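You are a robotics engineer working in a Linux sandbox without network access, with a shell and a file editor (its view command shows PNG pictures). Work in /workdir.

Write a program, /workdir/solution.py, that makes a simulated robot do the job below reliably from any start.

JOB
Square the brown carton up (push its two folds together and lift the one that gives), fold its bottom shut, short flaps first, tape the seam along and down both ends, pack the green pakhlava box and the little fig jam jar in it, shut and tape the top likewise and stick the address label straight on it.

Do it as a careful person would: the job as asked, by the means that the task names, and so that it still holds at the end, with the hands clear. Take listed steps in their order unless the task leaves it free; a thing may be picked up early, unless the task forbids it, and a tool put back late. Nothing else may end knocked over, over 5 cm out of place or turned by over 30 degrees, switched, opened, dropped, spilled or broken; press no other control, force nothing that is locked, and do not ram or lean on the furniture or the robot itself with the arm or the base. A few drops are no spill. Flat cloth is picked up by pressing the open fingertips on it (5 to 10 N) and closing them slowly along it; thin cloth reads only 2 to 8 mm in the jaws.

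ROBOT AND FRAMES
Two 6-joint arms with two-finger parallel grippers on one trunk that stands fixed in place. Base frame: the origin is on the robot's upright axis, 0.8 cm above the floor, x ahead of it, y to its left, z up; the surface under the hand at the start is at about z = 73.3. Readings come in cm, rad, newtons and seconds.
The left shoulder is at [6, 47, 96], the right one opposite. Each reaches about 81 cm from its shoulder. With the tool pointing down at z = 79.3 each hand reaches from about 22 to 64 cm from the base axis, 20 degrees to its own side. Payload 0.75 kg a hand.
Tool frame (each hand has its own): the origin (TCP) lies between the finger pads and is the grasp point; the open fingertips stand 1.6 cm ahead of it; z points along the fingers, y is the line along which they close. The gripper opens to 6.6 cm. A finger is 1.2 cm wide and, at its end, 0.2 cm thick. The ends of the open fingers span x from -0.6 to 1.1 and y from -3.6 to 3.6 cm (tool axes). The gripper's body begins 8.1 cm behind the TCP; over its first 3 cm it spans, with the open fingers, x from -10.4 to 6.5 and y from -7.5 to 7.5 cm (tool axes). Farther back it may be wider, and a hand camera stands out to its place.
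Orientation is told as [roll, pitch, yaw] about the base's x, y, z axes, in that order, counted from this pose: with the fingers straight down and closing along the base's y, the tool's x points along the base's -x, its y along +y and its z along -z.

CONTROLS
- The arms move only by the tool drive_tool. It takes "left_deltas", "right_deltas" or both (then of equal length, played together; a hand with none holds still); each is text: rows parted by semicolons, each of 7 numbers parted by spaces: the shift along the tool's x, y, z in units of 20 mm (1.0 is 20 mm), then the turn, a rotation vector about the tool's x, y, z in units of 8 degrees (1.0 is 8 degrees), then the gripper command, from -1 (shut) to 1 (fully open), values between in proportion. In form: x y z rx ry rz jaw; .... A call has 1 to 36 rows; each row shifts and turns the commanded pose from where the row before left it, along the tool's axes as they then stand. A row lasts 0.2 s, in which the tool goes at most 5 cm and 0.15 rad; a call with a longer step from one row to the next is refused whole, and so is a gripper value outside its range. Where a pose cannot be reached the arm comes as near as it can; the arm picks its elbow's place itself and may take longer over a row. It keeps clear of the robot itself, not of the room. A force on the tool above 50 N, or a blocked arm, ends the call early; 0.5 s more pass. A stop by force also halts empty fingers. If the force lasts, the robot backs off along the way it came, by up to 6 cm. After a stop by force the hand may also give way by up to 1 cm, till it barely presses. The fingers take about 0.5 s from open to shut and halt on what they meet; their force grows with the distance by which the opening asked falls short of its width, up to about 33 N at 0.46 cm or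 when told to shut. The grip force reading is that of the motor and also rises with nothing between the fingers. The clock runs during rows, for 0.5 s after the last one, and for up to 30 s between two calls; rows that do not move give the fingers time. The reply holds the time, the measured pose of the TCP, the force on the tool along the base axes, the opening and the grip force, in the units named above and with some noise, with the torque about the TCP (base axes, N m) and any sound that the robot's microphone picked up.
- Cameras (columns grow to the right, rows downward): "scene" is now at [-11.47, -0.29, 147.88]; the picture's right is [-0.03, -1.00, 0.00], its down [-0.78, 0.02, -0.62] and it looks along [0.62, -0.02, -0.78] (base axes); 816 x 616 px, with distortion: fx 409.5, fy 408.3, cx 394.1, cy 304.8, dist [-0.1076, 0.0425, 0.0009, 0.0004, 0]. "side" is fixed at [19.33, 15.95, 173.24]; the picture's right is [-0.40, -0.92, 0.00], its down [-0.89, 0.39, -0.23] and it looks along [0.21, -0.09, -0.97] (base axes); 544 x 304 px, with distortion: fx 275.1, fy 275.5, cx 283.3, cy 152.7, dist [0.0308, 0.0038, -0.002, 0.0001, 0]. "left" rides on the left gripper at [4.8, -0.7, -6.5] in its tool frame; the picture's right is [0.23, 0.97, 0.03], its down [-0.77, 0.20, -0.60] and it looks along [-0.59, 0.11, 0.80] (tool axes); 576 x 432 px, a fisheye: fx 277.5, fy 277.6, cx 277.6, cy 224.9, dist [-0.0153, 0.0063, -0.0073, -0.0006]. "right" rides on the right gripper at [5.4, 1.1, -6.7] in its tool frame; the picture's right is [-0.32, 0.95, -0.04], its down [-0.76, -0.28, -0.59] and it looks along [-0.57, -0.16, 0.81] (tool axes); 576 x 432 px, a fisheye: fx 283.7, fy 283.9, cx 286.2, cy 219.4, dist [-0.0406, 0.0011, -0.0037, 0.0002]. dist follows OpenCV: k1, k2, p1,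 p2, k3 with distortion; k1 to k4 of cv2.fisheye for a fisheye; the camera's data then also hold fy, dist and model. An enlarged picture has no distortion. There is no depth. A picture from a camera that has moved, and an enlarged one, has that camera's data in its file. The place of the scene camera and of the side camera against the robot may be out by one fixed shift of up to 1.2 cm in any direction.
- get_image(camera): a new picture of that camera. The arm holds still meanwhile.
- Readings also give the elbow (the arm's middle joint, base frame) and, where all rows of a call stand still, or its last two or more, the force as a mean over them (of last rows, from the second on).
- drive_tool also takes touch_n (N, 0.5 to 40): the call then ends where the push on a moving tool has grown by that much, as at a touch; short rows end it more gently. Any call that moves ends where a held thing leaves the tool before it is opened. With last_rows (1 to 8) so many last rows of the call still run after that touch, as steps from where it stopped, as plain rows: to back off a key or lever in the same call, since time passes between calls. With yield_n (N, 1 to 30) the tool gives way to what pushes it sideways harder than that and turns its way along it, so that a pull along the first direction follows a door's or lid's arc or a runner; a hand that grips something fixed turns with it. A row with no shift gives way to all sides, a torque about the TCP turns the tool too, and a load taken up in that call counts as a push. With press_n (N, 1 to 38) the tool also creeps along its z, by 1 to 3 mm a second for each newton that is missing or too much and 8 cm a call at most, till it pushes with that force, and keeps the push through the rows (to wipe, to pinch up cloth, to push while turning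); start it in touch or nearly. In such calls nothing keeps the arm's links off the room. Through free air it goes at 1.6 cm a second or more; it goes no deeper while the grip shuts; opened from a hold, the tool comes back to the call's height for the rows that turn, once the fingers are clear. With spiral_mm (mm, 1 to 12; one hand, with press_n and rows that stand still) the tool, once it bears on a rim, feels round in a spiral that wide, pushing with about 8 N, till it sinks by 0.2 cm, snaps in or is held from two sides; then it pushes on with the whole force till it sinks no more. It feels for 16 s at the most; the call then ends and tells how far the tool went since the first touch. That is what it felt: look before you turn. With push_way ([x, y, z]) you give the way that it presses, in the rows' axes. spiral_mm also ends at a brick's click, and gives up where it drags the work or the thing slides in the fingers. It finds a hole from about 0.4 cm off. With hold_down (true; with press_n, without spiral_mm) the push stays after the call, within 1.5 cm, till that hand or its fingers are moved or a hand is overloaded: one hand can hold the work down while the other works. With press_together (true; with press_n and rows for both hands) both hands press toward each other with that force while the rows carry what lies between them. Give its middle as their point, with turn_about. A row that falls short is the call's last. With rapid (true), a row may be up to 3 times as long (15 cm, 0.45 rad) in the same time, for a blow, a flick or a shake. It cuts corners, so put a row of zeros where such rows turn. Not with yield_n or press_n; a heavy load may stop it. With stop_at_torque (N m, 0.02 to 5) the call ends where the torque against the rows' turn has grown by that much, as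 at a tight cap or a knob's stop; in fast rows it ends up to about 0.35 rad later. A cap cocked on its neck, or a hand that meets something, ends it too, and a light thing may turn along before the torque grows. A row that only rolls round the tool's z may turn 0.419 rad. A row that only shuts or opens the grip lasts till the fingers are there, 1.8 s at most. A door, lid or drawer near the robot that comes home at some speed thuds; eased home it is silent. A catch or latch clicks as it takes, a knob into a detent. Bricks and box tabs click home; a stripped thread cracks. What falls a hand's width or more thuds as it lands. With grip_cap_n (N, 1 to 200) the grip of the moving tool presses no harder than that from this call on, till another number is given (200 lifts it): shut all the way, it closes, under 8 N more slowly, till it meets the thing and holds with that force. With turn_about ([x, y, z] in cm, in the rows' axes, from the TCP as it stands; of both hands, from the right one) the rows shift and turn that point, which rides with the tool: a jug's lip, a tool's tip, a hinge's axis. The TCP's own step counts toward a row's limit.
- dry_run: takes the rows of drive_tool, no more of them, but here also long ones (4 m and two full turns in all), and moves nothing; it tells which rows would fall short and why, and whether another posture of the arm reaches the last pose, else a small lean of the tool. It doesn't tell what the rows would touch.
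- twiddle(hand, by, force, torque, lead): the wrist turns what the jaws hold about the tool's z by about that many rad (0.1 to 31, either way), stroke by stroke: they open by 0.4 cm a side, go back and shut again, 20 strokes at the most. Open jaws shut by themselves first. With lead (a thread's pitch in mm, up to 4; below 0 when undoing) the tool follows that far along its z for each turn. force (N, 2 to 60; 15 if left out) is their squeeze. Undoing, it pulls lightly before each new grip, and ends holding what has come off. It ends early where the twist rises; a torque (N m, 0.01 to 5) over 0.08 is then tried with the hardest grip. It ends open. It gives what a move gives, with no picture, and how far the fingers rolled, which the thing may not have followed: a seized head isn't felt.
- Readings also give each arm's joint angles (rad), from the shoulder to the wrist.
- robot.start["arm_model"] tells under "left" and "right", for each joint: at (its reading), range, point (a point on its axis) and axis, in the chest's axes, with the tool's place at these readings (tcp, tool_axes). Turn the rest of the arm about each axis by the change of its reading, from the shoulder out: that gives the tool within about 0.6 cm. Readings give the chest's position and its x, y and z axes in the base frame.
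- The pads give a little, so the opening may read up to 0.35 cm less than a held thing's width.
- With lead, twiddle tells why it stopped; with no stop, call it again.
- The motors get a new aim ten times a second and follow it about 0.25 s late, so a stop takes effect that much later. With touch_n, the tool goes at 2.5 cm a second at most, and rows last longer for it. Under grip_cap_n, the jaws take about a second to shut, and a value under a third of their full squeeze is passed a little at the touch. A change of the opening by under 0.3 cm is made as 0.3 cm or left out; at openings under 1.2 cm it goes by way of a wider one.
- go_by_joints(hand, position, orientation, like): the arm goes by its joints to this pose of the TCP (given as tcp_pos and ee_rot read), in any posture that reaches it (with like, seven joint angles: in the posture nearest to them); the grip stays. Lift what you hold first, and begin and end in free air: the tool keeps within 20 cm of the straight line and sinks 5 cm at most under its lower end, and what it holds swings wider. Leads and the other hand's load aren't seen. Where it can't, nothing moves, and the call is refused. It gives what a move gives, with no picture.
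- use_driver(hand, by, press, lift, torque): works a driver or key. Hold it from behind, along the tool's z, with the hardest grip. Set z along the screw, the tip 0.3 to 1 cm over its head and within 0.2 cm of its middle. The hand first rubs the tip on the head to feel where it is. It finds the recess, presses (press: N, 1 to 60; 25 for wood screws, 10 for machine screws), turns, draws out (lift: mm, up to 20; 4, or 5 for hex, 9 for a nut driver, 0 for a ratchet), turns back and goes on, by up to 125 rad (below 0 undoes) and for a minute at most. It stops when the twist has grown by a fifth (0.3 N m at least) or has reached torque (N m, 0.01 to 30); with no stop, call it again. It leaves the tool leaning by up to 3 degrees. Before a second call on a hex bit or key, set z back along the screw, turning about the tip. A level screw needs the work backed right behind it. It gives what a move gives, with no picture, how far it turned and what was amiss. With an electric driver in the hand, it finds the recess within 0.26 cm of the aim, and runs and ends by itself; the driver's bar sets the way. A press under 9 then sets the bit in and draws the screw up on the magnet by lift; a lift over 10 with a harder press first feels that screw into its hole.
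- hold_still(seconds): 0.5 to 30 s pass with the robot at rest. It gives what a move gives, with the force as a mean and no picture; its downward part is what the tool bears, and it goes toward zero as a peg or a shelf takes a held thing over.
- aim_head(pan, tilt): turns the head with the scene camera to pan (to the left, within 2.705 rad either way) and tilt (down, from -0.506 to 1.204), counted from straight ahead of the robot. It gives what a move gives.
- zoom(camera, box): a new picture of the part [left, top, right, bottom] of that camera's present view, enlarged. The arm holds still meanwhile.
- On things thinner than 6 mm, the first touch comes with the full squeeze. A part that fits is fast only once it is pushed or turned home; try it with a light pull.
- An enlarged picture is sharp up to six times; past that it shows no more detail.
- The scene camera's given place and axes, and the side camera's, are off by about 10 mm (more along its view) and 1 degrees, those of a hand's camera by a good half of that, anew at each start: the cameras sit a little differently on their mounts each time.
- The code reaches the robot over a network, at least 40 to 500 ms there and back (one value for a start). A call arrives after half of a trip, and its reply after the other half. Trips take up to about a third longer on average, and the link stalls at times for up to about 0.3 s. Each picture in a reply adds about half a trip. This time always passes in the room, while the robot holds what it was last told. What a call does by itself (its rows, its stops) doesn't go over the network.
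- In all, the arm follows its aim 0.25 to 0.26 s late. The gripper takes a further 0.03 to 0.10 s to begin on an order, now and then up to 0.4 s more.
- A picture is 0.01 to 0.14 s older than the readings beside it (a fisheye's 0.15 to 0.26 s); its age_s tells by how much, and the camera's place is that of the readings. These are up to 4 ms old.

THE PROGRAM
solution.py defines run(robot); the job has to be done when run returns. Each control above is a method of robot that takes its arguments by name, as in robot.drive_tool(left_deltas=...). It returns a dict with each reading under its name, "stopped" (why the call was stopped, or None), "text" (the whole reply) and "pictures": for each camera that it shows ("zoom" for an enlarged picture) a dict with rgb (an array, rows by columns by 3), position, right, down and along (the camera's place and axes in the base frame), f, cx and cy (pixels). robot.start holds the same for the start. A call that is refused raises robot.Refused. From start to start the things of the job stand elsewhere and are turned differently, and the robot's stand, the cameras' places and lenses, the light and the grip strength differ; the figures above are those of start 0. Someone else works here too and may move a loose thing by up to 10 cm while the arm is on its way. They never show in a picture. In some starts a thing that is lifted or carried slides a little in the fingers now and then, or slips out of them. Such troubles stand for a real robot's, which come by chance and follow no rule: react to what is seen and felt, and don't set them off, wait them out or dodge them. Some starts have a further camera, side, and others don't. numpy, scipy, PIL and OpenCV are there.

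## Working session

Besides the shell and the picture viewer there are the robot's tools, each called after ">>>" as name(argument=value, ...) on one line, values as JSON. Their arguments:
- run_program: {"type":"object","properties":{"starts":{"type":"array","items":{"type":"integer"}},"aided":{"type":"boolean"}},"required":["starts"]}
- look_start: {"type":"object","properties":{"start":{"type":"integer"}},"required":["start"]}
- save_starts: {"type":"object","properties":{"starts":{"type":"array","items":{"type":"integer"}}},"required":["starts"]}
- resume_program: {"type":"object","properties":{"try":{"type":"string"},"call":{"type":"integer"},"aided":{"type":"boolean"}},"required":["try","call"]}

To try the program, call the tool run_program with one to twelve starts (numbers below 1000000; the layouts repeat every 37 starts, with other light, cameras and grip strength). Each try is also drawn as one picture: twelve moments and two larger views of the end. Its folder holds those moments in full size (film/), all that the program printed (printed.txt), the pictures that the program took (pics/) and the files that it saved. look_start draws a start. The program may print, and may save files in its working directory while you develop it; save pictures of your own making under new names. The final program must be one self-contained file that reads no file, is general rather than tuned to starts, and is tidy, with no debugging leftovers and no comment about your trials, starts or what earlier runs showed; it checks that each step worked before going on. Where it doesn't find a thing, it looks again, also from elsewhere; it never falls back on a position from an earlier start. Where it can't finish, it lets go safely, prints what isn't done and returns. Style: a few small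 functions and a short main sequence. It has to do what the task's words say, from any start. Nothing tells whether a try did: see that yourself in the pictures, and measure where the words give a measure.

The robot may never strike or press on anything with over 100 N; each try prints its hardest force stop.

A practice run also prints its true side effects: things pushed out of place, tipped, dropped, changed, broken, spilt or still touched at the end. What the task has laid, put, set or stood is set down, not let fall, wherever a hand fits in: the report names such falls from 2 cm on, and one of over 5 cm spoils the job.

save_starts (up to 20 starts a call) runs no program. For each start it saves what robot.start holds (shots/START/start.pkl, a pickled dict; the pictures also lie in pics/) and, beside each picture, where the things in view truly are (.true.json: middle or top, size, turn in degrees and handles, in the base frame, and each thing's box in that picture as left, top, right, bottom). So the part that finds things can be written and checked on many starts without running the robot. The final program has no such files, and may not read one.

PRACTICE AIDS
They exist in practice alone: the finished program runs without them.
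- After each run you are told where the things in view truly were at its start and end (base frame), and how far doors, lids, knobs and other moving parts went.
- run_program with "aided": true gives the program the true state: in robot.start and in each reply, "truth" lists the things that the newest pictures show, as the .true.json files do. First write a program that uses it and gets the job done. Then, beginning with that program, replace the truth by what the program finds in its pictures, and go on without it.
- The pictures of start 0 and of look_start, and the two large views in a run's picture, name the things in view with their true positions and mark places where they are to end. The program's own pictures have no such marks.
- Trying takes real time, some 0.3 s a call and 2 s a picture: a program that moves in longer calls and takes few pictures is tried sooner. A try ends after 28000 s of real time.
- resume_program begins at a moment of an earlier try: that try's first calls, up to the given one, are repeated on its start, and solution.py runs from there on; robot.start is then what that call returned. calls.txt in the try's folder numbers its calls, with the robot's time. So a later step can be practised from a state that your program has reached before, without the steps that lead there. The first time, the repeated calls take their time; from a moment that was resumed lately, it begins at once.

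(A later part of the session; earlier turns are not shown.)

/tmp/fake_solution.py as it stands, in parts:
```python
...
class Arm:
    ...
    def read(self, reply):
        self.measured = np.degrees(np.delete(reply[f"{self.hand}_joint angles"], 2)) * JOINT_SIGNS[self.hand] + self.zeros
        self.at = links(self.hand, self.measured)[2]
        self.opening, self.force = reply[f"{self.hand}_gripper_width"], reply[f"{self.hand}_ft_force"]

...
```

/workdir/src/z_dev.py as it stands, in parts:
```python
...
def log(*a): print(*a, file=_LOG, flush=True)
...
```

```bash
cd /workdir && sed -n '/STEP btape/,/STEP t2/p' runs/123_start134/log.txt | grep "SEE gun\|RETRY\|gun:\|take_gun\|right_gun\|set_down\|thud\|stopped" | cut -c1-175 | sed -n '7,70p'
```

```text
RETRY stopped in row 3 (right hand): the held thing left the tool; the commanded pose is now the measured one
  206 SEE gun s q0.69 46.1,-63.0,74.4/64 d 0.7,-5.6,0.0/42 v 100,100 err -5.2,2.9/4.9 
  206 SEE gun s q0.42 42.3,-64.6,74.4/83 d -3.4,-5.7,0.0/61 v 100,100 err -9.0,1.3/24.2 
  207 SEE gun s q0.68 46.2,-62.9,74.4/64 d 0.8,-5.6,0.0/41 v 100,100 err -5.1,3.0/4.6 
  211 SEE gun s q0.68 46.3,-63.0,74.4/63 d -0.0,-0.2,0.0/-0 v 100,100 err -5.0,2.9/4.1 
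  . 212 take_gun:1339 r e=1.2,-1.8,3.8 r5 F=-17,5,45 w5.3
  . 216 set_down:1351 r e=0.2,0.0,0.1 r0 F=1,-1,4 w0.0
  219 SEE gun s q0.56 47.4,-61.3,74.4/55 d 2.6,-4.5,0.0/33 v 100,100 err -4.8,3.6/5.3 
  223 SEE gun s q0.79 47.3,-61.2,74.4/55 d 2.6,-4.4,0.0/32 v 100,100 err -4.5,3.4/4.7 
RETRY the tape gun did not come to lie in its place
  226 SEE gun s q0.77 47.0,-61.1,74.4/54 d -0.1,0.3,0.0/-0 v 100,100
  226 SEE gun s q0.79 39.5,-78.9,74.4/-142 d -19.0,-3.8,0.0/163 v 100,100
  . 228 right_gun:1324 r e=0.0,0.1,0.1 r1 F=1,-2,2 w6.6
  . 230 right_gun:1326 r e=0.2,0.2,-0.1 r1 F=-13,9,2 w2.3
  233 SEE gun s q0.71 46.8,-61.5,74.4/64 d -16.5,-13.6,0.0/-154 v 100,100 err -5.0,2.9/3.6 
  235 SEE gun s q0.70 46.8,-61.5,74.4/63 d -0.0,-0.0,0.0/-0 v 100,100 err -5.0,2.9/3.4 
  . 236 take_gun:1339 r e=1.1,-1.7,3.7 r5 F=-18,5,43 w5.3
RETRY the fingers missed the tape gun's handle
  240 SEE gun s q0.72 48.2,-61.7,74.4/63 d 0.4,-1.3,0.0/-0 v 100,100 err -4.9,2.8/4.3 
  240 SEE gun s q0.48 52.0,-64.3,74.4/44 d -0.2,-5.8,0.0/-19 v 100,100 err -1.1,0.2/-14.9 
  241 SEE gun s q0.71 48.0,-61.6,74.4/63 d 0.4,-1.1,0.0/-0 v 100,100 err -4.9,2.9/4.2 
  243 SEE gun s q0.70 47.8,-61.5,74.4/63 d 0.0,0.1,0.0/-0 v 100,100 err -5.0,2.9/4.0 
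  . 244 take_gun:1339 r e=1.1,-1.6,3.8 r5 F=-21,6,45 w5.4
RETRY the fingers missed the tape gun's handle
  248 SEE gun s q0.71 48.9,-61.7,74.4/63 d 0.4,-1.1,0.0/-0 v 100,100 err -5.2,3.1/4.7 
  248 SEE gun s q0.63 44.8,-80.4,74.4/-128 d -18.1,-5.9,0.0/169 v 100,100 err -9.3,-15.6/-5.6 
  249 SEE gun s q0.76 49.1,-61.8,74.4/62 d 0.4,-1.2,0.0/-1 v 100,100 err -4.8,2.9/4.6 
  251 SEE gun s q0.72 48.7,-61.5,74.4/62 d 0.0,0.4,0.0/0 v 100,100 err -5.1,3.2/4.8 
  . 252 take_gun:1339 r e=1.2,-1.6,3.8 r5 F=-16,4,41 w5.4
RETRY the fingers missed the tape gun's handle
RETRY stopped in row 3 (right hand): the held thing left the tool; the commanded pose is now the measured one
  259 SEE gun s q0.79 49.6,-61.5,74.4/61 d 0.4,-0.7,0.0/-1 v 100,100 err -4.9,3.2/4.7 
  259 SEE gun s q0.58 45.3,-80.3,74.4/-127 d -18.1,-5.8,0.0/171 v 100,100 err -9.2,-15.6/-2.7 
  260 SEE gun s q0.77 49.4,-61.4,74.4/60 d 0.4,-0.6,0.0/-2 v 100,100 err -4.9,3.1/4.9 
  262 SEE gun s q0.79 49.2,-61.4,74.4/60 d -0.1,0.2,0.0/0 v 100,100 err -4.9,3.1/5.2 
  . 263 take_gun:1339 r e=1.2,-1.8,3.8 r5 F=-15,3,41 w5.4
  gun: grip -2.4,-1.8,1.5 dip 39 true None
  gun: grip -4.7,-1.8,2.2 dip 19 true None
  . 301 set_down:1351 r e=0.7,-0.3,2.4 r2 F=-13,6,32 w0.0
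  304 SEE gun s q0.76 52.3,-60.4,74.4/53 d 2.4,-2.1,0.0/-7 v 100,100 err -4.8,3.8/6.5 
RETRY the tape gun did not come to lie in its place
  307 SEE gun s q0.78 52.3,-60.5,74.4/52 d -0.1,-0.1,0.0/-1 v 100,100 err -4.6,3.6/5.4 
  307 SEE gun s q0.84 44.4,-77.8,74.4/-144 d -18.7,-4.0,0.0/162 v 100,100 err -12.5,-13.7/-11.1 
  . 309 right_gun:1324 r e=0.1,0.0,0.0 r0 F=2,0,3 w6.4
  . 311 right_gun:1326 r e=0.0,0.4,-0.5 r1 F=-11,7,-0 w2.2
  314 SEE gun s q0.78 52.5,-61.6,74.4/61 d -16.0,-12.8,0.0/-155 v 100,100 err -5.1,3.2/5.8 
  316 SEE gun s q0.78 52.4,-61.5,74.4/60 d 0.0,0.1,0.0/-0 v 100,100 err -5.2,3.3/5.5 
  . 317 take_gun:1339 r e=1.0,-1.6,3.8 r4 F=-20,6,39 w5.4
RETRY the fingers missed the tape gun's handle
  321 SEE gun s q0.76 52.2,-60.3,74.4/54 d 0.9,0.8,0.0/-7 v 100,100 err -5.0,4.0/6.6 
  321 SEE gun s q0.51 55.8,-63.6,74.4/32 d -0.2,-4.0,0.0/-28 v 100,100 err -1.4,0.7/-14.8 
  322 SEE gun s q0.77 52.1,-60.3,74.4/53 d 0.9,0.9,0.0/-7 v 100,100 err -5.0,4.0/6.1 
  324 SEE gun s q0.76 52.0,-60.2,74.4/53 d 0.0,0.1,0.0/-0 v 100,100 err -4.9,4.0/5.7 
  . 325 take_gun:1339 r e=1.1,-1.8,3.7 r4 F=-22,7,40 w5.4
RETRY the fingers missed the tape gun's handle
  329 SEE gun s q0.73 52.1,-59.0,74.4/46 d 1.0,0.7,0.0/-7 v 100,100 err -4.4,4.2/5.6 
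  329 SEE gun s q0.82 42.0,-74.8,74.4/-152 d -17.6,-0.9,0.0/155 v 100,100 err -14.5,-11.6/-12.3 
  . 331 right_gun:1324 r e=0.0,0.1,0.1 r0 F=1,0,3 w6.6
  . 333 right_gun:1326 r e=-0.0,0.2,-0.5 r1 F=-1,0,-1 w2.2
  336 SEE gun s q0.80 40.9,-73.6,74.4/-151 d 0.5,-6.0,0.0/1 v 100,100 err -16.7,-8.3/-2.5 
  338 SEE gun s q0.75 40.9,-73.5,74.4/-152 d -0.0,-0.1,0.0/-0 v 100,100 err -16.7,-8.2/-2.9 
  . 339 take_gun:1339 r e=0.0,0.2,-0.0 r0 F=2,-1,4 w5.5
  . 342 travel:398 r e=0.0,0.0,0.0 r0 F=-0,1,0 w0.0 stopped in row 30 (right hand): the held thing left the tool; the commanded pose is now the measured one
RETRY stopped in row 30 (right hand): the held thing left the tool; the commanded pose is now the measured one
```

```bash
cd /workdir && python3 - <<'EOF'
import glob,re,numpy as np
np.set_printoptions(precision=2,suppress=True,linewidth=200)
rows=[]
for f in sorted(glob.glob('/workdir/runs/123_start*/log.txt')):
    t=open(f).read()
    ev=re.findall(r'peek \d+ TRUE (\S+) .*READ (\S+)|BESIDE (\S+)',t)
    for i,e in enumerate(ev):
        if e[2] and i+3<len(ev) and ev[i+2][2] and not ev[i+1][2] and not ev[i+3][2] and not ev[i-1][2]:
            y=lambda j,k:eval(ev[j][k])[1]
            rows.append([float(e[2]),y(i-1,1),float(ev[i+2][2]),y(i+1,1),y(i+1,0),y(i+3,0),y(i+3,1),y(i+4,0)])
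m1,r1,m2,r2,t2,tw,rw,td=np.array(rows).T
s1=-m1; s2=-m1-m2
print('n',len(rows),'read-cmd at -8',(r2-s1).mean(),(r2-s1).std(),'wall',(rw-s2).mean(),(rw-s2).std())
u2=t2-s1; uw=(tw+td)/2-s2   # uncorrected
for name,u,A in (('top',u2,[m1]),('top',u2,[m1-r1]),('wall',uw,[m2-s1]),('wall',uw,[m2-r2]),('wall',uw,[m2-r2,m1-r1])):
    M=np.column_stack(A+[0*u+1]); c=np.linalg.lstsq(M,u,rcond=None)[0]; print(name,'raw %.2f+-%.2f'%(u.mean(),u.std()),c,'res %.2f'%(u-M@c).std())
EOF
```

```text
n 24 read-cmd at -8 0.08750000000000001 0.23859397170367347 wall 0.029166666666666657 0.2524532409950185
top raw -0.18+-0.58 [ 1.06 -0.48] res 0.45
top raw -0.18+-0.58 [ 1.43 -0.53] res 0.40
wall raw -0.18+-0.58 [ 0.6  -0.15] res 0.51
wall raw -0.18+-0.58 [ 0.77 -0.08] res 0.49
wall raw -0.18+-0.58 [ 1.05 -0.46  0.07] res 0.48
```

```bash
cd /workdir && wc -l src/*.py && cat src/e_steps.py
```

```text
  189 src/a_geometry.py
  244 src/b_arms.py
   88 src/c_things.py
  342 src/d_vision.py
  768 src/e_steps.py
  133 src/z_dev.py
 1764 total
# ------------------------------------------------------------------ where the hands go, in the things' own frames
# k is 1 for the left hand or the far side and -1 for the right hand or the near side.

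DOWN = np.array([0, 0, -1])
AJAR = 3.5
POISED = 95  # the lean of the end walls at which a push from above just holds them against their spring
SHOWN_POSES = [(20, 11, 106, 120, 5, 20), (18, 7, 112, 95, 45, 10), (25, 5, 107, 40, 0, 70), (31, 8, 93, 20, 0, 25),
               (41, 14, 89, 90, 30, 15), (39, 7, 89, 100, 50, 45), (32, 6, 89, 105, 55, 20), (27, 11, 91, 145, 65, 25)]
GUN_GRIP = aim(-3.2, -1.8, 1, 0, 75, 180)
LABEL_SEAT, LABEL_PINCH = spot(0, 2.4, CARD, -90), spot(-2.2, -4.4, 0, 60)  # the pinch's x points to the far corner
LABEL_LAYING = LABEL_SEAT @ LABEL_PINCH @ shift([4, 2.5, 0.8, 0], 0, [9, 4.5, 1.8, 0.4]) @ spin(Y, [-18, -14, -6, 0]) @ inv(LABEL_PINCH)
SEATS = {BOX: shift(-3.5, 0, 2 * CARD), JAR: shift(7, 0, 2 * CARD)}


def inward(k, x, y, z, dip):
    return aim(x, y, z, 90 - 90 * k, dip)


def padded_tip(k, x, y, z, dip):
    """The lower fingertip of an open hand, which meets the work with its pad and so does not slip."""
    return aim(x, y, z, 90 - 90 * k, dip, -90 * k) @ shift(y=-k * AJAR / 2)


def above(poses, height):
    """The poses, led by one that much over the first."""
    poses = np.reshape(poses, (-1, 4, 4))
    return np.concatenate([shift(z=height) @ poses[:1], poses])


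def pair(frame, poses_of, jaw=None):
    return {hand: Way(frame @ poses_of(k), jaw) for hand, k in SIDES.items()}


def at_fold(k, x, z, dip=None):
    """The left hand meets its fold with the upper corner of its fingertips, the right one with a pad."""
    dip = 66 + 4 * k if dip is None else dip
    return aim(x, 0, z, 0, dip) @ shift(0.5) if k > 0 else padded_tip(k, x, 0, z, dip)


def on_tube(k, angle):
    """A hand on top of the lying carton, whose end walls lean at that angle."""
    return inward(k, SHORT * cos(angle) - 7 * k + 0.3, 0, SHORT * sin(angle) + 1.1, 47)


def at_end_wall(k, yaw, turned, gap=0):
    """Shut fingertips on an end wall; only a nearly level hand touches it with its pads."""
    return aim(-k * (END + gap), 0, 0, 90 - 90 * k - np.clip(yaw + 77, -17, 17), 11, k * (45 - turned))


def at_short_flap(k, angle):
    return padded_tip(k, k * (6 * sin(angle) - END), -1.5 * k, 6 * cos(angle) - 0.2, 52)


def at_long_flap(k, angle):
    return inward(k, -5.5 - k / 2, k * (SIDE + 0.2 - 5.8 * sin(angle)), 0.6 + 5.8 * cos(angle), 50)


def inside_long_flap(k, angle):
    return inward(k, -4.5, k * (SHORT / 2 - 0.2 - 5.8 * sin(angle)), 5.8 * cos(angle), 54)


def pinching_long_flap(k, angle, back=0):
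    return shift(0, k * SHORT / 2) @ spin(X, k * np.asarray(angle)) @ aim(-7.8, k * CARD / 2, 4.8, 0, 22) @ shift(z=-np.asarray(back))


def on_short_flaps(y):
    """The way of the open right hand down to where it has a finger on each short flap."""
    return shift([-0.5, -5.8, -5.8], y, [11.5, 4.8, -1]) @ spin(X, 11) @ aim(0, 0, 0, 180, 67, 90) @ shift(y=-3.6)


ON_SEAM, BESIDE_SEAM = aim(-7, 0, 0.6, 0, 44), aim(-6.5, 5.2, 0.6, -42, 40, -65) @ shift(y=2.5)
# The roller's way, from the rim: x, z, the gun's forward lean, and the push along x and z.
TAPE_START = [(17, 2, -15, 0, 0), (14.8, -4.1, -32, 0, 0), (12.6, -4.1, -32, -4, 0)]
TAPE_UP = [(12.6, -4.1, -32, -7, 0)] * 2 + [(12.6, -1.2, -32, -7, 0)]
TAPE_OVER = [(12.6, -0.2, -32, -6.5, 0), (12.2, 1, -30, -5, -1), (11, 1.1, -28, -4.5, -6),
             (10.8, 1.6, -27, -4, -1), (10.5, 1.3, -26, -3.5, -8)]  # a hop frees the roller from the flaps' edges
TAPE_ON = [(4, 1.3, -15, -2, -8)]
TAPE_ALONG = [(3, 1.3, -13, -2, -8), (-7.5, 1.3, 25, -2, -8)]
TAPE_ROUND = [(-9.5, 1.3, 27, -1.5, -8), (-11, 0.5, 30, -1.5, -5), (-14.2, 0, 35, -1, -2.5), (-14, -0.7, 38, 0, 0), (-12.6, -0.7, 40, 4.5, -1)]
TAPE_DOWN = [(-12.6, -1, 40, 6, -1), (-12.6, -3.7, 39, 6, -1)]
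TAPE_CUT = [(-12.6, -3.8, 14, 5, 0), (-12.6, -3.8, 6, 6, 0), (-12.6, -3.8, -2, 7, 0), (-22, -2, -15, 0, 0), (-25, 0, -28, 0, 0)]
TAPE_OFF = [(-15.5, -3, 0, 0, 0), (-15.5, 6, -20, 0, 0), (0, 8, -10, 0, 0)]


def gun_at(stations):
    x, z, lean = np.transpose(stations)[:3]
    return shift(x, 0, z) @ spin(X, 90) @ spin(Z, lean - 60) @ inv(ROLLER)


def on_label(x, y, height):
    return shift(*place(LABEL_SEAT)) @ aim(x, y, np.add(height, 0.2), 130, 65)


def item_grip(name, size):
    return aim(0.3, 0, size[Z] - 1.7, 0, 87) if name == BOX else aim(0.5, 0, size[Z] - 1.7, 0, 63)


# ------------------------------------------------------------------ choosing among places


def room(hand, frames, poses, blocks=(), jaw=0):
    """For each frame, the least reach or clearance that the hand has to spare at the poses in it."""
    poses = frames[:, None] @ poses
    reach = postures(hand, poses)[1].max(0)
    return (np.minimum(reach, clearance(balls_at(poses, hand_balls(jaw)), blocks)) if blocks else reach).min(1)


def roomiest(*rooms):
    return np.exp(-np.array(rooms)).sum(0).argmin()


def tumbling(hand, frames):
    """For each of the carton's frames, the hand's lowest poses in turning it over."""
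    return frames[:, None] @ shift(z=SIDE - 0.5) @ at_end_wall(SIDES[hand], yaw_of(frames)[:, None], *grid((0, 90), (0, 2.5)))


def tumbling_room(hand, frames, blocks):
    return room(hand, shift()[None], tumbling(hand, frames), [PLATFORM, *blocks])


def footprint(frames, half_length, half_width):
    x, y = grid(np.linspace(-1, 1, 7), np.linspace(-1, 1, 5))
    return balls_at(frames, np.column_stack([x * half_length, y * half_width, 3 + 0 * x, 0 * x]))


def from_edge(job, frames):
    return place(inv(job.edge) @ frames)[:, X]


def opening_rooms(job, flats, drifts):
    """The hands' room to open flat cartons that slide so far to the right meanwhile, and to get at them afterward."""
    tubes, blocks = flats @ shift(drifts - SHORT / 2), job.blocks(*job.things)
    return [*(tumbling_room(hand, tubes, blocks) for hand in HANDS), 7 - drifts / 4,
            room(LEFT, tubes, [*at_fold(1, -END, [1, 3.5], np.array([70, 36])), on_tube(1, POISED)], blocks)]


def choose_spots(job):
    """Finds where the carton can stand so that both hands manage every step, and where to pack it."""
    x, y, yaw, nearer = grid(np.arange(34, 47, 1.5), np.arange(-24, -3, 2), np.arange(-68, -49, 3), np.arange(0, 15, 2))
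    spots, items = spot(x, y, job.table, yaw), job.blocks(BOX, JAR, LABEL)
    packs = spots @ shift(-nearer)
    rooms = [from_edge(job, spots) - 7, from_edge(job, packs) - 3]
    for stance in (BOTTOM_UP, TOP_UP):
        rims = spots @ shift(z=MIDDLE_HEIGHT[stance] + WALL / 2)
        rooms += [room(LEFT, rims, [BESIDE_SEAM, shift(z=4) @ at_long_flap(1, 10), at_short_flap(1, 110)]),
                  room(RIGHT, rims, [shift(z=1) @ at_short_flap(-1, -20), at_long_flap(-1, 20)]) + 1,
                  room(RIGHT, rims, gun_at(TAPE_ROUND[2:]) @ GUN_GRIP) - 3, room(RIGHT, rims, gun_at(TAPE_DOWN) @ GUN_GRIP, [PLATFORM])]
    rooms += [tumbling_room(LEFT, spots, items), tumbling_room(RIGHT, spots, []),
              tumbling_room(RIGHT, spots, job.blocks(GUN)) + 3, clearance(footprint(spots, END, SIDE), job.blocks(GUN)),
              clearance(footprint(packs, END, SIDE), [PLATFORM, *items]), 7 - nearer / 3,
              room(LEFT, packs, [SEATS[name] @ item_grip(name, job.things[name].size) for name in (BOX, JAR)])]
    best = roomiest(*rooms)
    job.work_spot, job.pack_spot = spots[best], packs[best]


# ------------------------------------------------------------------ the steps


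def rise(job, height, *hands, back=0):
    job.arms.glide({hand: Way(shift(z=height) @ job.arms[hand].at @ shift(z=-back)) for hand in hands or HANDS}, speed=10)


def close_in(job, name, ways_for):
    """Takes the hands to the start of their ways at a thing, following it if it has been moved meanwhile."""
    frame = find(job, name)
    for _ in range(4):
        ways = ways_for(frame)
        job.travel(ways)
        before, reached, frame = frame, [arm.joints for arm in job.arms.values()], find(job, name)
        change = difference(frame, before)
        if norm(change[:3]) < 1.2 and norm(change[3:]) < 6:
            if not np.allclose(reached, [arm.joints for arm in job.arms.values()]):
                job.travel(ways)
            return {hand: way._replace(poses=frame @ inv(before) @ way.poses) for hand, way in ways.items()}
    raise Trouble(f"the {name} does not stay in its place")


def calibrate(job):
    """Finds from pictures of the fingertips how the camera truly sits and what the joints' readings are out by."""
    def unpack(errors):
        camera, *zeros = np.split(errors * np.array([1.5] * 6 + [1, 0.15, 0.15, 2.5, 2.5, 2.5] * 2), 3)
        return moved(np.eye(4), camera), dict(zip(HANDS, zeros))

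    def misses(errors):
        mount, zeros = unpack(errors)
        pixels = np.ravel([project(picture._replace(frame=picture.frame @ mount), place(links(hand, joints + zeros[hand])[2] @ shift(*tip))) - pixel
                           for picture, hand, joints, tip, pixel in sightings])
        return np.concatenate([pixels / (16 + pixels ** 2) ** 0.25, errors])

    sightings = []
    for x, y, z, bearing, dip, roll in SHOWN_POSES:
        job.travel(pair(shift(0, 4 * (job.failures % 3) - 10), lambda k: aim(x, k * y, z, -k * bearing, dip, k * roll), WIDE_OPEN))
        for hand, arm in job.arms.items():
            picture = look(job, place(arm.at), 14)
            sightings += [(picture, hand, arm.measured, *seen) for seen in see_fingertips(picture, arm, 170)]
    fit = least_squares(misses, np.zeros(18))
    if (abs(fit.fun[:-18]) < 2).sum() < 32:
        raise Trouble("the fingertips were not seen well enough")
    job.mount, zeros = unpack(fit.x)
    for hand, arm in job.arms.items():
        arm.zeros = zeros[hand]


def get_ready(job):
    job.arms.call("aim_head", pan=-0.1, tilt=0.9)
    job.lens = job.robot.get_image(camera="scene")["pictures"]["scene"]
    job.limits = [Block(shift(), (300, 300, job.table + 10)), Block(shift(90), (62, 300, 115))]
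    job.park()
    calibrate(job)


def touch_down(job, hand, pose, height):
    """Lowers a hand from that height over the pose until the table bears it."""
    arm, forces = job.arms[hand], []
    for height in np.arange(height, -4, -0.3):
        job.arms.move(hand, shift(z=height) @ pose, speed=4)
        forces.append(arm.force[Z])
        if forces[-1] > forces[0] + 7:
            return
    raise Trouble("the table is not to be felt")


def feel_table(job):
    beside = job.carton @ at_fold(1, -FOLD - 2, 0.45)
    job.travel({LEFT: Way(above(beside, 8), 0)})
    touch_down(job, LEFT, beside, 2)
    job.table += place(job.arms[LEFT].at - beside)[Z]
    rise(job, 8, LEFT)


def survey(job):
    """Finds the table and the things on it, and plans where to work."""
    job.park()
    find_table(job)
    job.carton = spot(45, -10, job.table, -80)
    for name, y, yaw in ((BOX, 25, 0), (JAR, 25, 0), (LABEL, 25, -90), (GUN, -45, 0)):  # where to begin looking
        job.things[name] = Block(spot(45, y, job.table, yaw), np.array(SIZES[name]))
        find(job, name, 0.12)
    behind = shift(*place(find(job, CARTON))) @ shift(23, 12)
    job.limits = [Block(behind @ spin(Y, 35) @ shift(15), (30, 56, 34))]  # the leaflet leans there
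    feel_table(job)
    job.park()
    for name in (CARTON, *SIZES):
        find(job, name, 0.08)
    choose_spots(job)


def draw_nearer(job):
    """Pulls the flat carton by its far edge while the hands lack room to open it. A pull off the middle also turns it."""
    x, pull, drifts = grid(np.arange(-12, 13, 4), np.arange(0, 10, 1.5), np.arange(0, 13, 2))
    hook, blocks = aim(0, WALL / 2 + FLAP + np.array([2.5, 2.5, 0.8, 2.5]), [8, 0.4, 0.4, 8], 90, 51), job.blocks(*job.things)
    for _ in range(3):
        flats = job.flat @ spot(0, -pull, 0, -x * pull / 2)
        rooms = opening_rooms(job, flats, drifts) + [room(hand, flats, [at_fold(k, -k * (FOLD + 1), 1)], blocks) for hand, k in SIDES.items()]
        best = roomiest(*rooms, room(RIGHT, job.flat @ shift(x), hook), from_edge(job, flats) - 7, 4 - pull / 4,
                        clearance(footprint(flats, FOLD, WALL / 2 + FLAP), blocks) - 1)
        if job.angle > 20 or not pull[best] or np.min(rooms, 0)[pull == 0].max() > -1.5:
            break
        poses = shift(x[best]) @ hook
        close_in(job, CARTON, lambda _: {RIGHT: Way(job.flat @ poses, 5)})
        job.arms.move(RIGHT, np.array([job.flat, job.flat, flats[best], flats[best]]) @ poses, speed=5)
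        job.carton = flats[best]
        find(job, CARTON)


def open_carton(job):
    """Pushes the flat carton's folds together and lifts the one that gives, until the walls are past upright."""
    def contact(hand):
        return place(inv(flat) @ arms[hand].at @ (shift(-0.5) if hand == LEFT else shift(y=-arms[hand].opening / 2)))

    def at_lifted_fold(foot, angles, dip):
        return flat @ at_fold(-1, foot + LONG + SHORT * cos(angles), floor[RIGHT][Z] + CARD + hover + trim + SHORT * sin(angles), dip)

    def open_to(angles, forces, speed):
        foot = floor[LEFT][X] + np.interp(angles, [62, 66], [0, drift])
        diagonal = np.column_stack([LONG + SHORT * cos(angles), np.zeros(len(angles)), SHORT * sin(angles)])
        push = diagonal @ flat[:3, :3].T * (forces / norm(diagonal, axis=1))[:, None]
        height = np.interp(angles, [60, 62, 80, POISED], [0, 0.6, 0.8, 3.2])
        left = flat @ at_fold(1, foot - height / 4, floor[LEFT][Z] + height, np.interp(angles, [66, POISED], [70, 36]))
        right = at_lifted_fold(foot, angles, np.interp(angles, [25, 60], [62, 50]))
        arms.glide({LEFT: Way(left, np.interp(angles, [60, 64], [0, 3]), push * (0.9, 0.9, 0) + np.outer(np.less(angles, 60), 5 * DOWN)),
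                    RIGHT: Way(right, AJAR, np.outer(np.interp(angles, [80, 92], [0, 18]), DOWN) - push)}, speed)
        return norm(contact(RIGHT) - contact(LEFT))

    arms, trim, hover = job.arms, 0, (0, 0.15, -0.15, 0.3, 0)[job.failures]
    ways = close_in(job, CARTON, lambda _: {
        hand: Way(job.flat @ at_fold(k, -k * (FOLD + 1), [8, 0.2 + 0.15 * k]), AJAR * (k < 0)) for hand, k in SIDES.items()})
    flat, drift = job.flat, 1 + roomiest(*opening_rooms(job, job.flat, np.arange(13)))
    touch_down(job, LEFT, ways[LEFT].poses[1], 0.8)
    if job.angle < 9:
        touch_down(job, RIGHT, ways[RIGHT].poses[1], 0.8)
        floor, angle = {hand: contact(hand) for hand in HANDS}, 30
        arms.move(RIGHT, flat @ at_fold(-1, [FOLD + 1, floor[LEFT][X] + 2 * FOLD], floor[RIGHT][Z] + 0.8 + hover), speed=3)
        for force in (7, 15):
            open_to([2, 2], [force - 4, force], 3)
            trim -= 0.7 * (place(arms[RIGHT].at - arms[RIGHT].pose)[Z] + trim)
        squeezed, opened = open_to([7], [15], 1.5), open_to([15, 25], [15, 15], 3)
< truncated lines 306-447 >
...ce."""
    arms = job.arms
    close_in(job, CARTON, lambda _: pair(job.rim, lambda k: above(at_long_flap(k, np.array([15, 90])), 3), 0))
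    rim = job.rim
    arms.glide(pair(rim, lambda k: at_long_flap(k, 20)))
    arms.insist(pair(rim, lambda k: at_long_flap(k, np.array([45, 60, 75, 88, 88]))))
    arms.wait(6)
    gap = max(place(arm.at - rim)[Z] for arm in arms.values())
    arms.glide(pair(rim, lambda k: [at_long_flap(k, 55), inward(k, -5.5 - 2.5 * k, 3 * k, 8, 50)]), speed=7)
    job.upper_flaps[LONG_FLAPS] = 52
    arms.move(RIGHT, rim @ inward(-1, END + 3, 0, 12, 50), speed=17)
    if gap > 2.5:
        raise Trouble("the long flaps did not go flat")


def right_gun(job):
    """Tips the tape gun back onto its plate if a mishap has left it on its edge."""
    arms, gun, edge = job.arms, job.things[GUN], find_gun_on_edge(job)
    if edge is not None:
        poses = edge @ spin(X, [0, 0, -24, -48]) @ aim(-7.5, -2.9, 0.8, 0, 75, 180) @ shift(z=[-9, 0, 0, 0])
        job.things[GUN] = gun._replace(frame=edge @ GUN_ON_EDGE)
        job.travel({RIGHT: Way(poses, WIDE_OPEN)})
        arms.move(RIGHT, poses[:2], speed=7)
        arms.grip(RIGHT, 0)
        arms.move(RIGHT, poses[2:], speed=4)
        arms.grip(RIGHT, 5.5)
        job.things[GUN] = gun._replace(frame=edge @ shift(y=4.4))
        rise(job, 0, RIGHT, back=10)


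def take_gun(job):
    arms = job.arms
    if not arms[RIGHT].load.name:
        if job.failures:
            right_gun(job)
        ways = close_in(job, GUN, lambda gun: {RIGHT: Way(gun @ GUN_GRIP @ shift(z=[-9, 0]), 5.5)})
        job.gun_home = job.gun_home or job.things[GUN]
        arms.glide(ways, speed=7)
        if not 1.5 < arms.grip(RIGHT, 0) < 3:
            raise Trouble("the fingers missed the tape gun's handle")
        arms[RIGHT].load = Load(GUN, job.things.pop(GUN), GUN_GRIP, 0.55, GUN_BALLS, ROLLER)
        job.travel({RIGHT: Way(moved(arms[RIGHT].pose, [0, 0, 19, 0, -55, 0]))})  # held flat, it would droop in the fingers


def set_down(job, hand, frame):
    """Puts what the hand holds back on the table."""
    arms, load = job.arms, job.arms[hand].load
    poses = above(shift(z=0.2) @ frame @ (GUN_GRIP if load.name == GUN else load.grip), 10)
    job.travel({hand: Way(poses)})
    arms.move(hand, poses)
    arms[hand].load, job.things[load.name] = NO_LOAD, load.thing._replace(frame=frame)
    arms.grip(hand, min(arms[hand].opening + 2.8, WIDE_OPEN))
    rise(job, 0, hand, back=10)


def lay_gun(job, frame):
    take_gun(job)
    set_down(job, RIGHT, frame)
    offset = difference(find(job, GUN), frame)
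    if norm(offset[:3]) > 3 or norm(offset[3:]) > 18:
        raise Trouble("the tape gun did not come to lie in its place")


def move_gun_aside(job):
    """Lays the tape gun aside if it is in the right hand's way."""
    def spare(aside):
        return clearance(balls, [part._replace(frame=shift(y=-aside) @ gun @ part.frame) for part in GUN_PARTS]).min()

    gun = job.things.get(GUN, job.gun_home).frame
    poses = [*job.carton @ at_fold(-1, [FOLD + 1.5, FOLD - 2], 0), *tumbling(RIGHT, job.work_spot[None])[0]]
    balls = balls_at(np.array(poses), hand_balls(AJAR))
    if spare(0) < 1:
        lay_gun(job, shift(y=-next((aside for aside in range(2, 15) if spare(aside) > 1.8), 15)) @ gun)


def lay_tape(job):
    """Up the right end wall, along the seam and down the left end wall, where the blade cuts it."""
    def roll(stations, speed=4):
        push = np.array(stations)[:, 3:] @ seam[:3, [X, Z]].T
        arms.glide({RIGHT: Way(seam @ gun_at(stations) @ arm.load.grip, push=push),
                    LEFT: Way([arms[LEFT].pose] * len(push), push=18 * DOWN - push * (0.5, 0.5, 0))}, speed)
        return place(inv(seam) @ arm.at @ arm.nose)[[X, Z]] - stations[-1][:2]  # how far off the carton keeps the roller

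    def to_seam(_):
        return {RIGHT: Way(job.rim @ gun_at(TAPE_START + TAPE_OVER + TAPE_ALONG + TAPE_ROUND) @ arm.load.grip),
                LEFT: Way(job.rim @ above(ON_SEAM, 7), WIDE_OPEN)}

    arms, arm = job.arms, job.arms[RIGHT]
    close_in(job, CARTON, to_seam)
    for slide, droop in ((0, 50), (2.5, 20)):
        find_gun_in_hand(job, slide, droop)
        job.travel(to_seam(job.carton))
    arms.move(LEFT, job.rim @ above(ON_SEAM, 6), push=np.outer([0, 18], DOWN), speed=6)
    seam = job.rim @ shift(y=(0, 0, 0.8, -0.8, 0)[job.failures])
    seam = seam @ shift(0.7 * roll(TAPE_START, 3)[0])
    roll(TAPE_UP, 3)
    arms.snaps = 0
    roll(TAPE_OVER, 1.2)
    seam = seam @ shift(z=roll(TAPE_ON)[1])
    arms.move(LEFT, job.rim @ [shift(-3, 0, 5) @ ON_SEAM, shift(-2, 1.5, 5.5) @ BESIDE_SEAM, BESIDE_SEAM], 5, np.outer([0, 0, 18], DOWN))
    job.upper_flaps[:] = 90
    for stations in (TAPE_ALONG, TAPE_ROUND):
        seam = seam @ shift(y=-roller_beside_seam(job))
        roll(stations)
    roll(np.add(TAPE_DOWN, (0, 0, 0, job.failures, 0)), 1.5)
    in_one_piece, arms.snaps = not arms.snaps, 0
    for station in TAPE_CUT:
        roll([station])
        if arms.snaps:
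            break
    roll(TAPE_OFF, 6)
    arms.move(LEFT, job.rim @ shift([-2, -5], [1.5, 3], 5.5) @ BESIDE_SEAM)
    return in_one_piece


def tape_seam(job):
    if not job.arms[RIGHT].load.name:
        fetch_back(job)
    take_gun(job)
    in_one_piece = lay_tape(job)
    attempt(job, lay_gun, (job.gun_home if job.stance == TOP_UP else job.arms[RIGHT].load.thing).frame)
    check_tape(job)
    if not in_one_piece:
        raise Trouble("the tape tore on the way")


def spread_long_flaps(job):
    """Bends the long top flaps outward to make way for the hand."""
    arms = job.arms
    arms.glide(close_in(job, CARTON, lambda _: pair(job.rim, lambda k: above(inside_long_flap(k, 20), 6), 0)))
    arms.insist(pair(job.rim, lambda k: inside_long_flap(k, np.array([-10, -20, -30, -38]))))
    arms.wait(4)
    arms.glide(pair(job.rim, lambda k: above(inside_long_flap(k, 0), 6)[::-1]))
    job.upper_flaps[LONG_FLAPS] = -17
    if not is_spread(job):
        raise Trouble("the long flaps did not stay spread")


def slide_to(job, goal):
    """Pushes the carton along its length with the open fingers of one hand, which also turn it as wanted."""
    distance = place(inv(find(job, CARTON)) @ goal)[X]
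    if abs(distance) > 1.5:
        hand, other = HANDS if distance > 0 else HANDS[::-1]
        k = SIDES[hand]
        poses = inward(k, -k * (END + np.array([3.4, 1.9, 0.4, 3.4])), 0, [15, 8.7, 8.7, 15], 49)
        job.park(other)
        close_in(job, CARTON, lambda carton: {hand: Way(carton @ poses, WIDE_OPEN)})
        end = goal @ shift(y=place(inv(goal) @ job.carton)[Y])
        job.arms.move(hand, np.array([job.carton, job.carton, end, end]) @ poses, speed=6)
        job.carton = end
        if abs(place(inv(find(job, CARTON)) @ end)[X]) > 3:
            raise Trouble("the carton did not slide to its place")


def take_item(job, name):
    """One finger goes down beside the thing and feels up to it; then the hand rights itself and the other passes it."""
    def to_item(frame):
        width, grip = job.things[name].size[Y], item_grip(name, job.things[name].size)
        turn, side = grid((0, 180) if name == BOX else np.arange(0, 360, 15), (-1, 1))
        finger = shift(y=side * WIDE_OPEN / 2)[:, None]
        gaps, tilts = np.array([1.2, 1.2, 0, 0, (WIDE_OPEN - width) / 2]), np.array([22, 22, 22, 0, 0])
        pivots = shift(0, side[:, None] * (width / 2 + gaps), place(grip)[Z] + np.array([3.7, 0, 0, 0, 0]))
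        poses = frame @ spin(Z, turn)[:, None] @ pivots @ spin(X, -side[:, None] * tilts) @ shift(z=-place(grip)[Z]) @ inv(finger) @ grip
        others = [PLATFORM, *BODY, *job.blocks(CARTON, *set(job.things) - {name})]
        twist = abs(postures(LEFT, poses[:, -1])[0][0][:, [3, 5]]).sum(1)
        best = roomiest(*(room(LEFT, poses[:, i], shift(), others, WIDE_OPEN) for i in range(5)), 4 - twist / 40)
        return {LEFT: Way(poses[best], WIDE_OPEN)}

    arms = job.arms
    arms.glide(close_in(job, name, to_item), speed=5)
    size = job.things[name].size
    if abs(arms.grip(LEFT, 0, 6 if name == BOX else 20) - size[Y]) > 0.9:
        raise Trouble(f"the fingers missed the {name}")
    balls = np.array([(x * (size[X] - size[Y]) / 2, 0, size[Z] / 2, 3.3) for x in (-1, 0, 1)])
    arms[LEFT].load = Load(name, job.things.pop(name), item_grip(name, size), 0.15, balls)
    rise(job, 9, LEFT)


def move_jar_aside(job):
    """Sets the jar down farther to the left if it crowds the place for the carton."""
    arm = job.arms[LEFT]
    if clearance(footprint(job.pack_spot, END, SIDE), job.blocks(JAR)) < 2:
        take_item(job, JAR)
    if arm.load.name:
        x, y, yaw = grid(np.arange(32, 50, 2), np.arange(18, 42, 2), np.arange(-75, 1, 15))
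        spots, others = spot(x, y, job.table, yaw), [PLATFORM, *BODY, *job.blocks(BOX, LABEL)]
        set_down(job, LEFT, spots[roomiest(room(LEFT, spots, [arm.load.grip], others, WIDE_OPEN), clearance(footprint(spots, 4, 4), others),
                                           from_edge(job, spots) - 4, 4 - abs(y - 27) / 6 - abs(yaw + 30) / 30)])
        find(job, JAR)
    choose_spots(job)


def put_in(job, name):
    arms, thing = job.arms, job.arms[LEFT].load.thing
    lead = np.array([1, 1, 0.8, 0, 0]) * (2 if name == BOX else -1.5)
    poses = shift(lead, 0, [21, 14, 8, 4.5, 0]) @ SEATS[name] @ spin(Y, [-16, -11, -5, 0, 0]) @ item_grip(name, thing.size)
    ways = close_in(job, CARTON, lambda carton: {LEFT: Way(carton @ poses)})
    arms.glide(ways, speed=6)
    arms[LEFT].load, job.things[name] = NO_LOAD, thing
    arms.grip(LEFT, WIDE_OPEN)
    arms.move(LEFT, ways[LEFT].poses[::-1])


def pack(job, name):
    if not job.arms[LEFT].load.name and not (job.failures and is_packed(job, name)):
        take_item(job, name)
    if job.arms[LEFT].load.name:
        put_in(job, name)
    if not is_packed(job, name):
        raise Trouble(f"the {name} does not show in the carton")
    del job.things[name]


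def take_label(job):
    """Pinches the label where it overhangs its feeder and draws it off."""
    def to_label(label):
        grips = LABEL_PINCH @ aim(0, 0, 0, np.arange(-30, -9, 5), 22, -90)
        best = roomiest(room(LEFT, label @ grips, shift(z=[0, -4]), [PLATFORM, *BODY, *job.blocks(CARTON)], 3),
                        room(LEFT, label @ drawn[1] @ grips, shift(), BODY),
                        room(LEFT, job.rim @ LABEL_LAYING[1] @ grips, shift(), job.blocks(CARTON)),
                        room(LEFT, job.rim @ LABEL_SEAT @ grips, shift()))
        back = shift(*-4 * grips[best, :2, Z])
        return {LEFT: Way(label @ shift(y=0.3 * job.failures) @ above([back, shift()], 5) @ grips[best], 3)}

    arms, drawn = job.arms, shift(0, [-2.5, -5, -2], [0.8, 5, 15])
    ways = close_in(job, LABEL, to_label)
    label = job.things[LABEL]
    grip = inv(label.frame) @ ways[LEFT].poses[-1]
    arms.glide(ways, speed=6)
    arms.grip(LEFT, 0)
    arms.move(LEFT, label.frame @ drawn @ grip, speed=5)
    if not feeder_is_bare(job):
        raise Trouble("the fingers missed the label")
    arms[LEFT].load = Load(LABEL, label, grip, 0, np.array([(0, 0, -1, 4), (0, 2, -3, 4)]))


def lay_label(job):
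    """The label's end hangs down, so it is laid on backward, trailing. The right hand tacks it before the left one lets go."""
    arms, laying = job.arms, LABEL_LAYING @ job.arms[LEFT].load.grip
    close_in(job, CARTON, lambda _: {LEFT: Way(job.rim @ laying), RIGHT: Way(job.rim @ on_label(16, 0, 8), 3)})
    arms.move(LEFT, job.rim @ laying, speed=3)
    arms.move(RIGHT, job.rim @ on_label(2.5, 0.5, [4.5, 0]), push=np.outer([0, 6], DOWN))
    arms.move(LEFT, job.rim @ shift(z=0.5) @ laying[-1] @ shift(z=[0, 0, 0, 0, -7]), 1.3, speed=3)
    arms[LEFT].load = NO_LOAD


def press_label(job):
    """Dabs the label down all over, as wiping would drag the carton along."""
    xs, ys, heights = grid((3.2, 0, -3.2), (1.6, -1.6), (2, 0, 0, 2))
    rise(job, 5, back=3)
    job.park(LEFT)
    job.arms.glide(close_in(job, CARTON, lambda _: {RIGHT: Way(job.rim @ on_label(xs, ys, heights), 3, np.outer(heights == 0, 5 * DOWN))}), 5)
    check_label(job, LABEL_SEAT)


# ------------------------------------------------------------------ the job


def back_off(job):
    """After a mishap: takes note of what has slipped out, and frees the hands from the work."""
    for hand, arm in job.arms.items():
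        if arm.load.mass and arm.opening < 1:
            job.things[arm.load.name], arm.load = arm.load.thing, NO_LOAD
        if not arm.load.name and arm.opening > arm.jaw + 0.15:
            with suppress(Trouble):
                job.arms.grip(hand, min(arm.opening + 2, WIDE_OPEN))
    for hand in HANDS:
        with suppress(Trouble):
            rise(job, 5, hand, back=5)


def attempt(job, step, *arguments):
    """Does the step, and again where it goes wrong."""
    troubles = []
    for job.failures in range(5):
        try:
            return step(job, *arguments)
        except (Trouble, job.robot.Refused) as trouble:
            troubles.append(trouble)
            back_off(job)
    raise Trouble(troubles[0])


def give_up(job):
    """Puts back what the hands hold and takes them clear."""
    for hand, arm in job.arms.items():
        with suppress(Trouble, job.robot.Refused):
            if arm.load.name:
                set_down(job, hand, arm.load.thing.frame)
            job.park(hand)


def shutting(end):
    return [(f"fold the {end}'s short flaps", fold_short_flaps),
            (f"crease the {end}'s far flap", crease_long_flap, 1),
            (f"crease the {end}'s near flap", crease_long_flap, -1),
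            (f"press the {end} shut", shut_long_flaps),
            (f"tape the {end}", tape_seam)]


STEPS = [("match the camera to the arms", get_ready),
         ("find the things", survey),
         ("make room for the left hand", move_jar_aside),
         ("make room for the right hand", move_gun_aside),
         ("square the carton up", square_up),
         ("stand it bottom up", turn_to, BOTTOM_UP),
         *shutting("bottom"),
         ("lay it on its side", turn_to, TOP_NEAR),
         ("stand it upright", turn_to, TOP_UP),
         ("slide it toward the goods", lambda job: slide_to(job, job.pack_spot)),
         ("open it wide", spread_long_flaps),
         (f"pack the {BOX}", pack, BOX),
         (f"pack the {JAR}", pack, JAR),
         ("slide it back", lambda job: slide_to(job, job.work_spot)),
         *shutting("top"),
         ("take the label", take_label),
         ("lay it on the carton", lay_label),
         ("press it down", press_label)]


def run(robot):
    job = Job(robot)
    for done, (_, *step) in enumerate(STEPS):
        try:
            attempt(job, *step)
        except Trouble as trouble:
            give_up(job)
            print(f"Stopped: {trouble}. Not done: {'; '.join(name for name, *_ in STEPS[done:])}.")
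            return
    print("The carton is packed, taped at both ends and labelled.")
```

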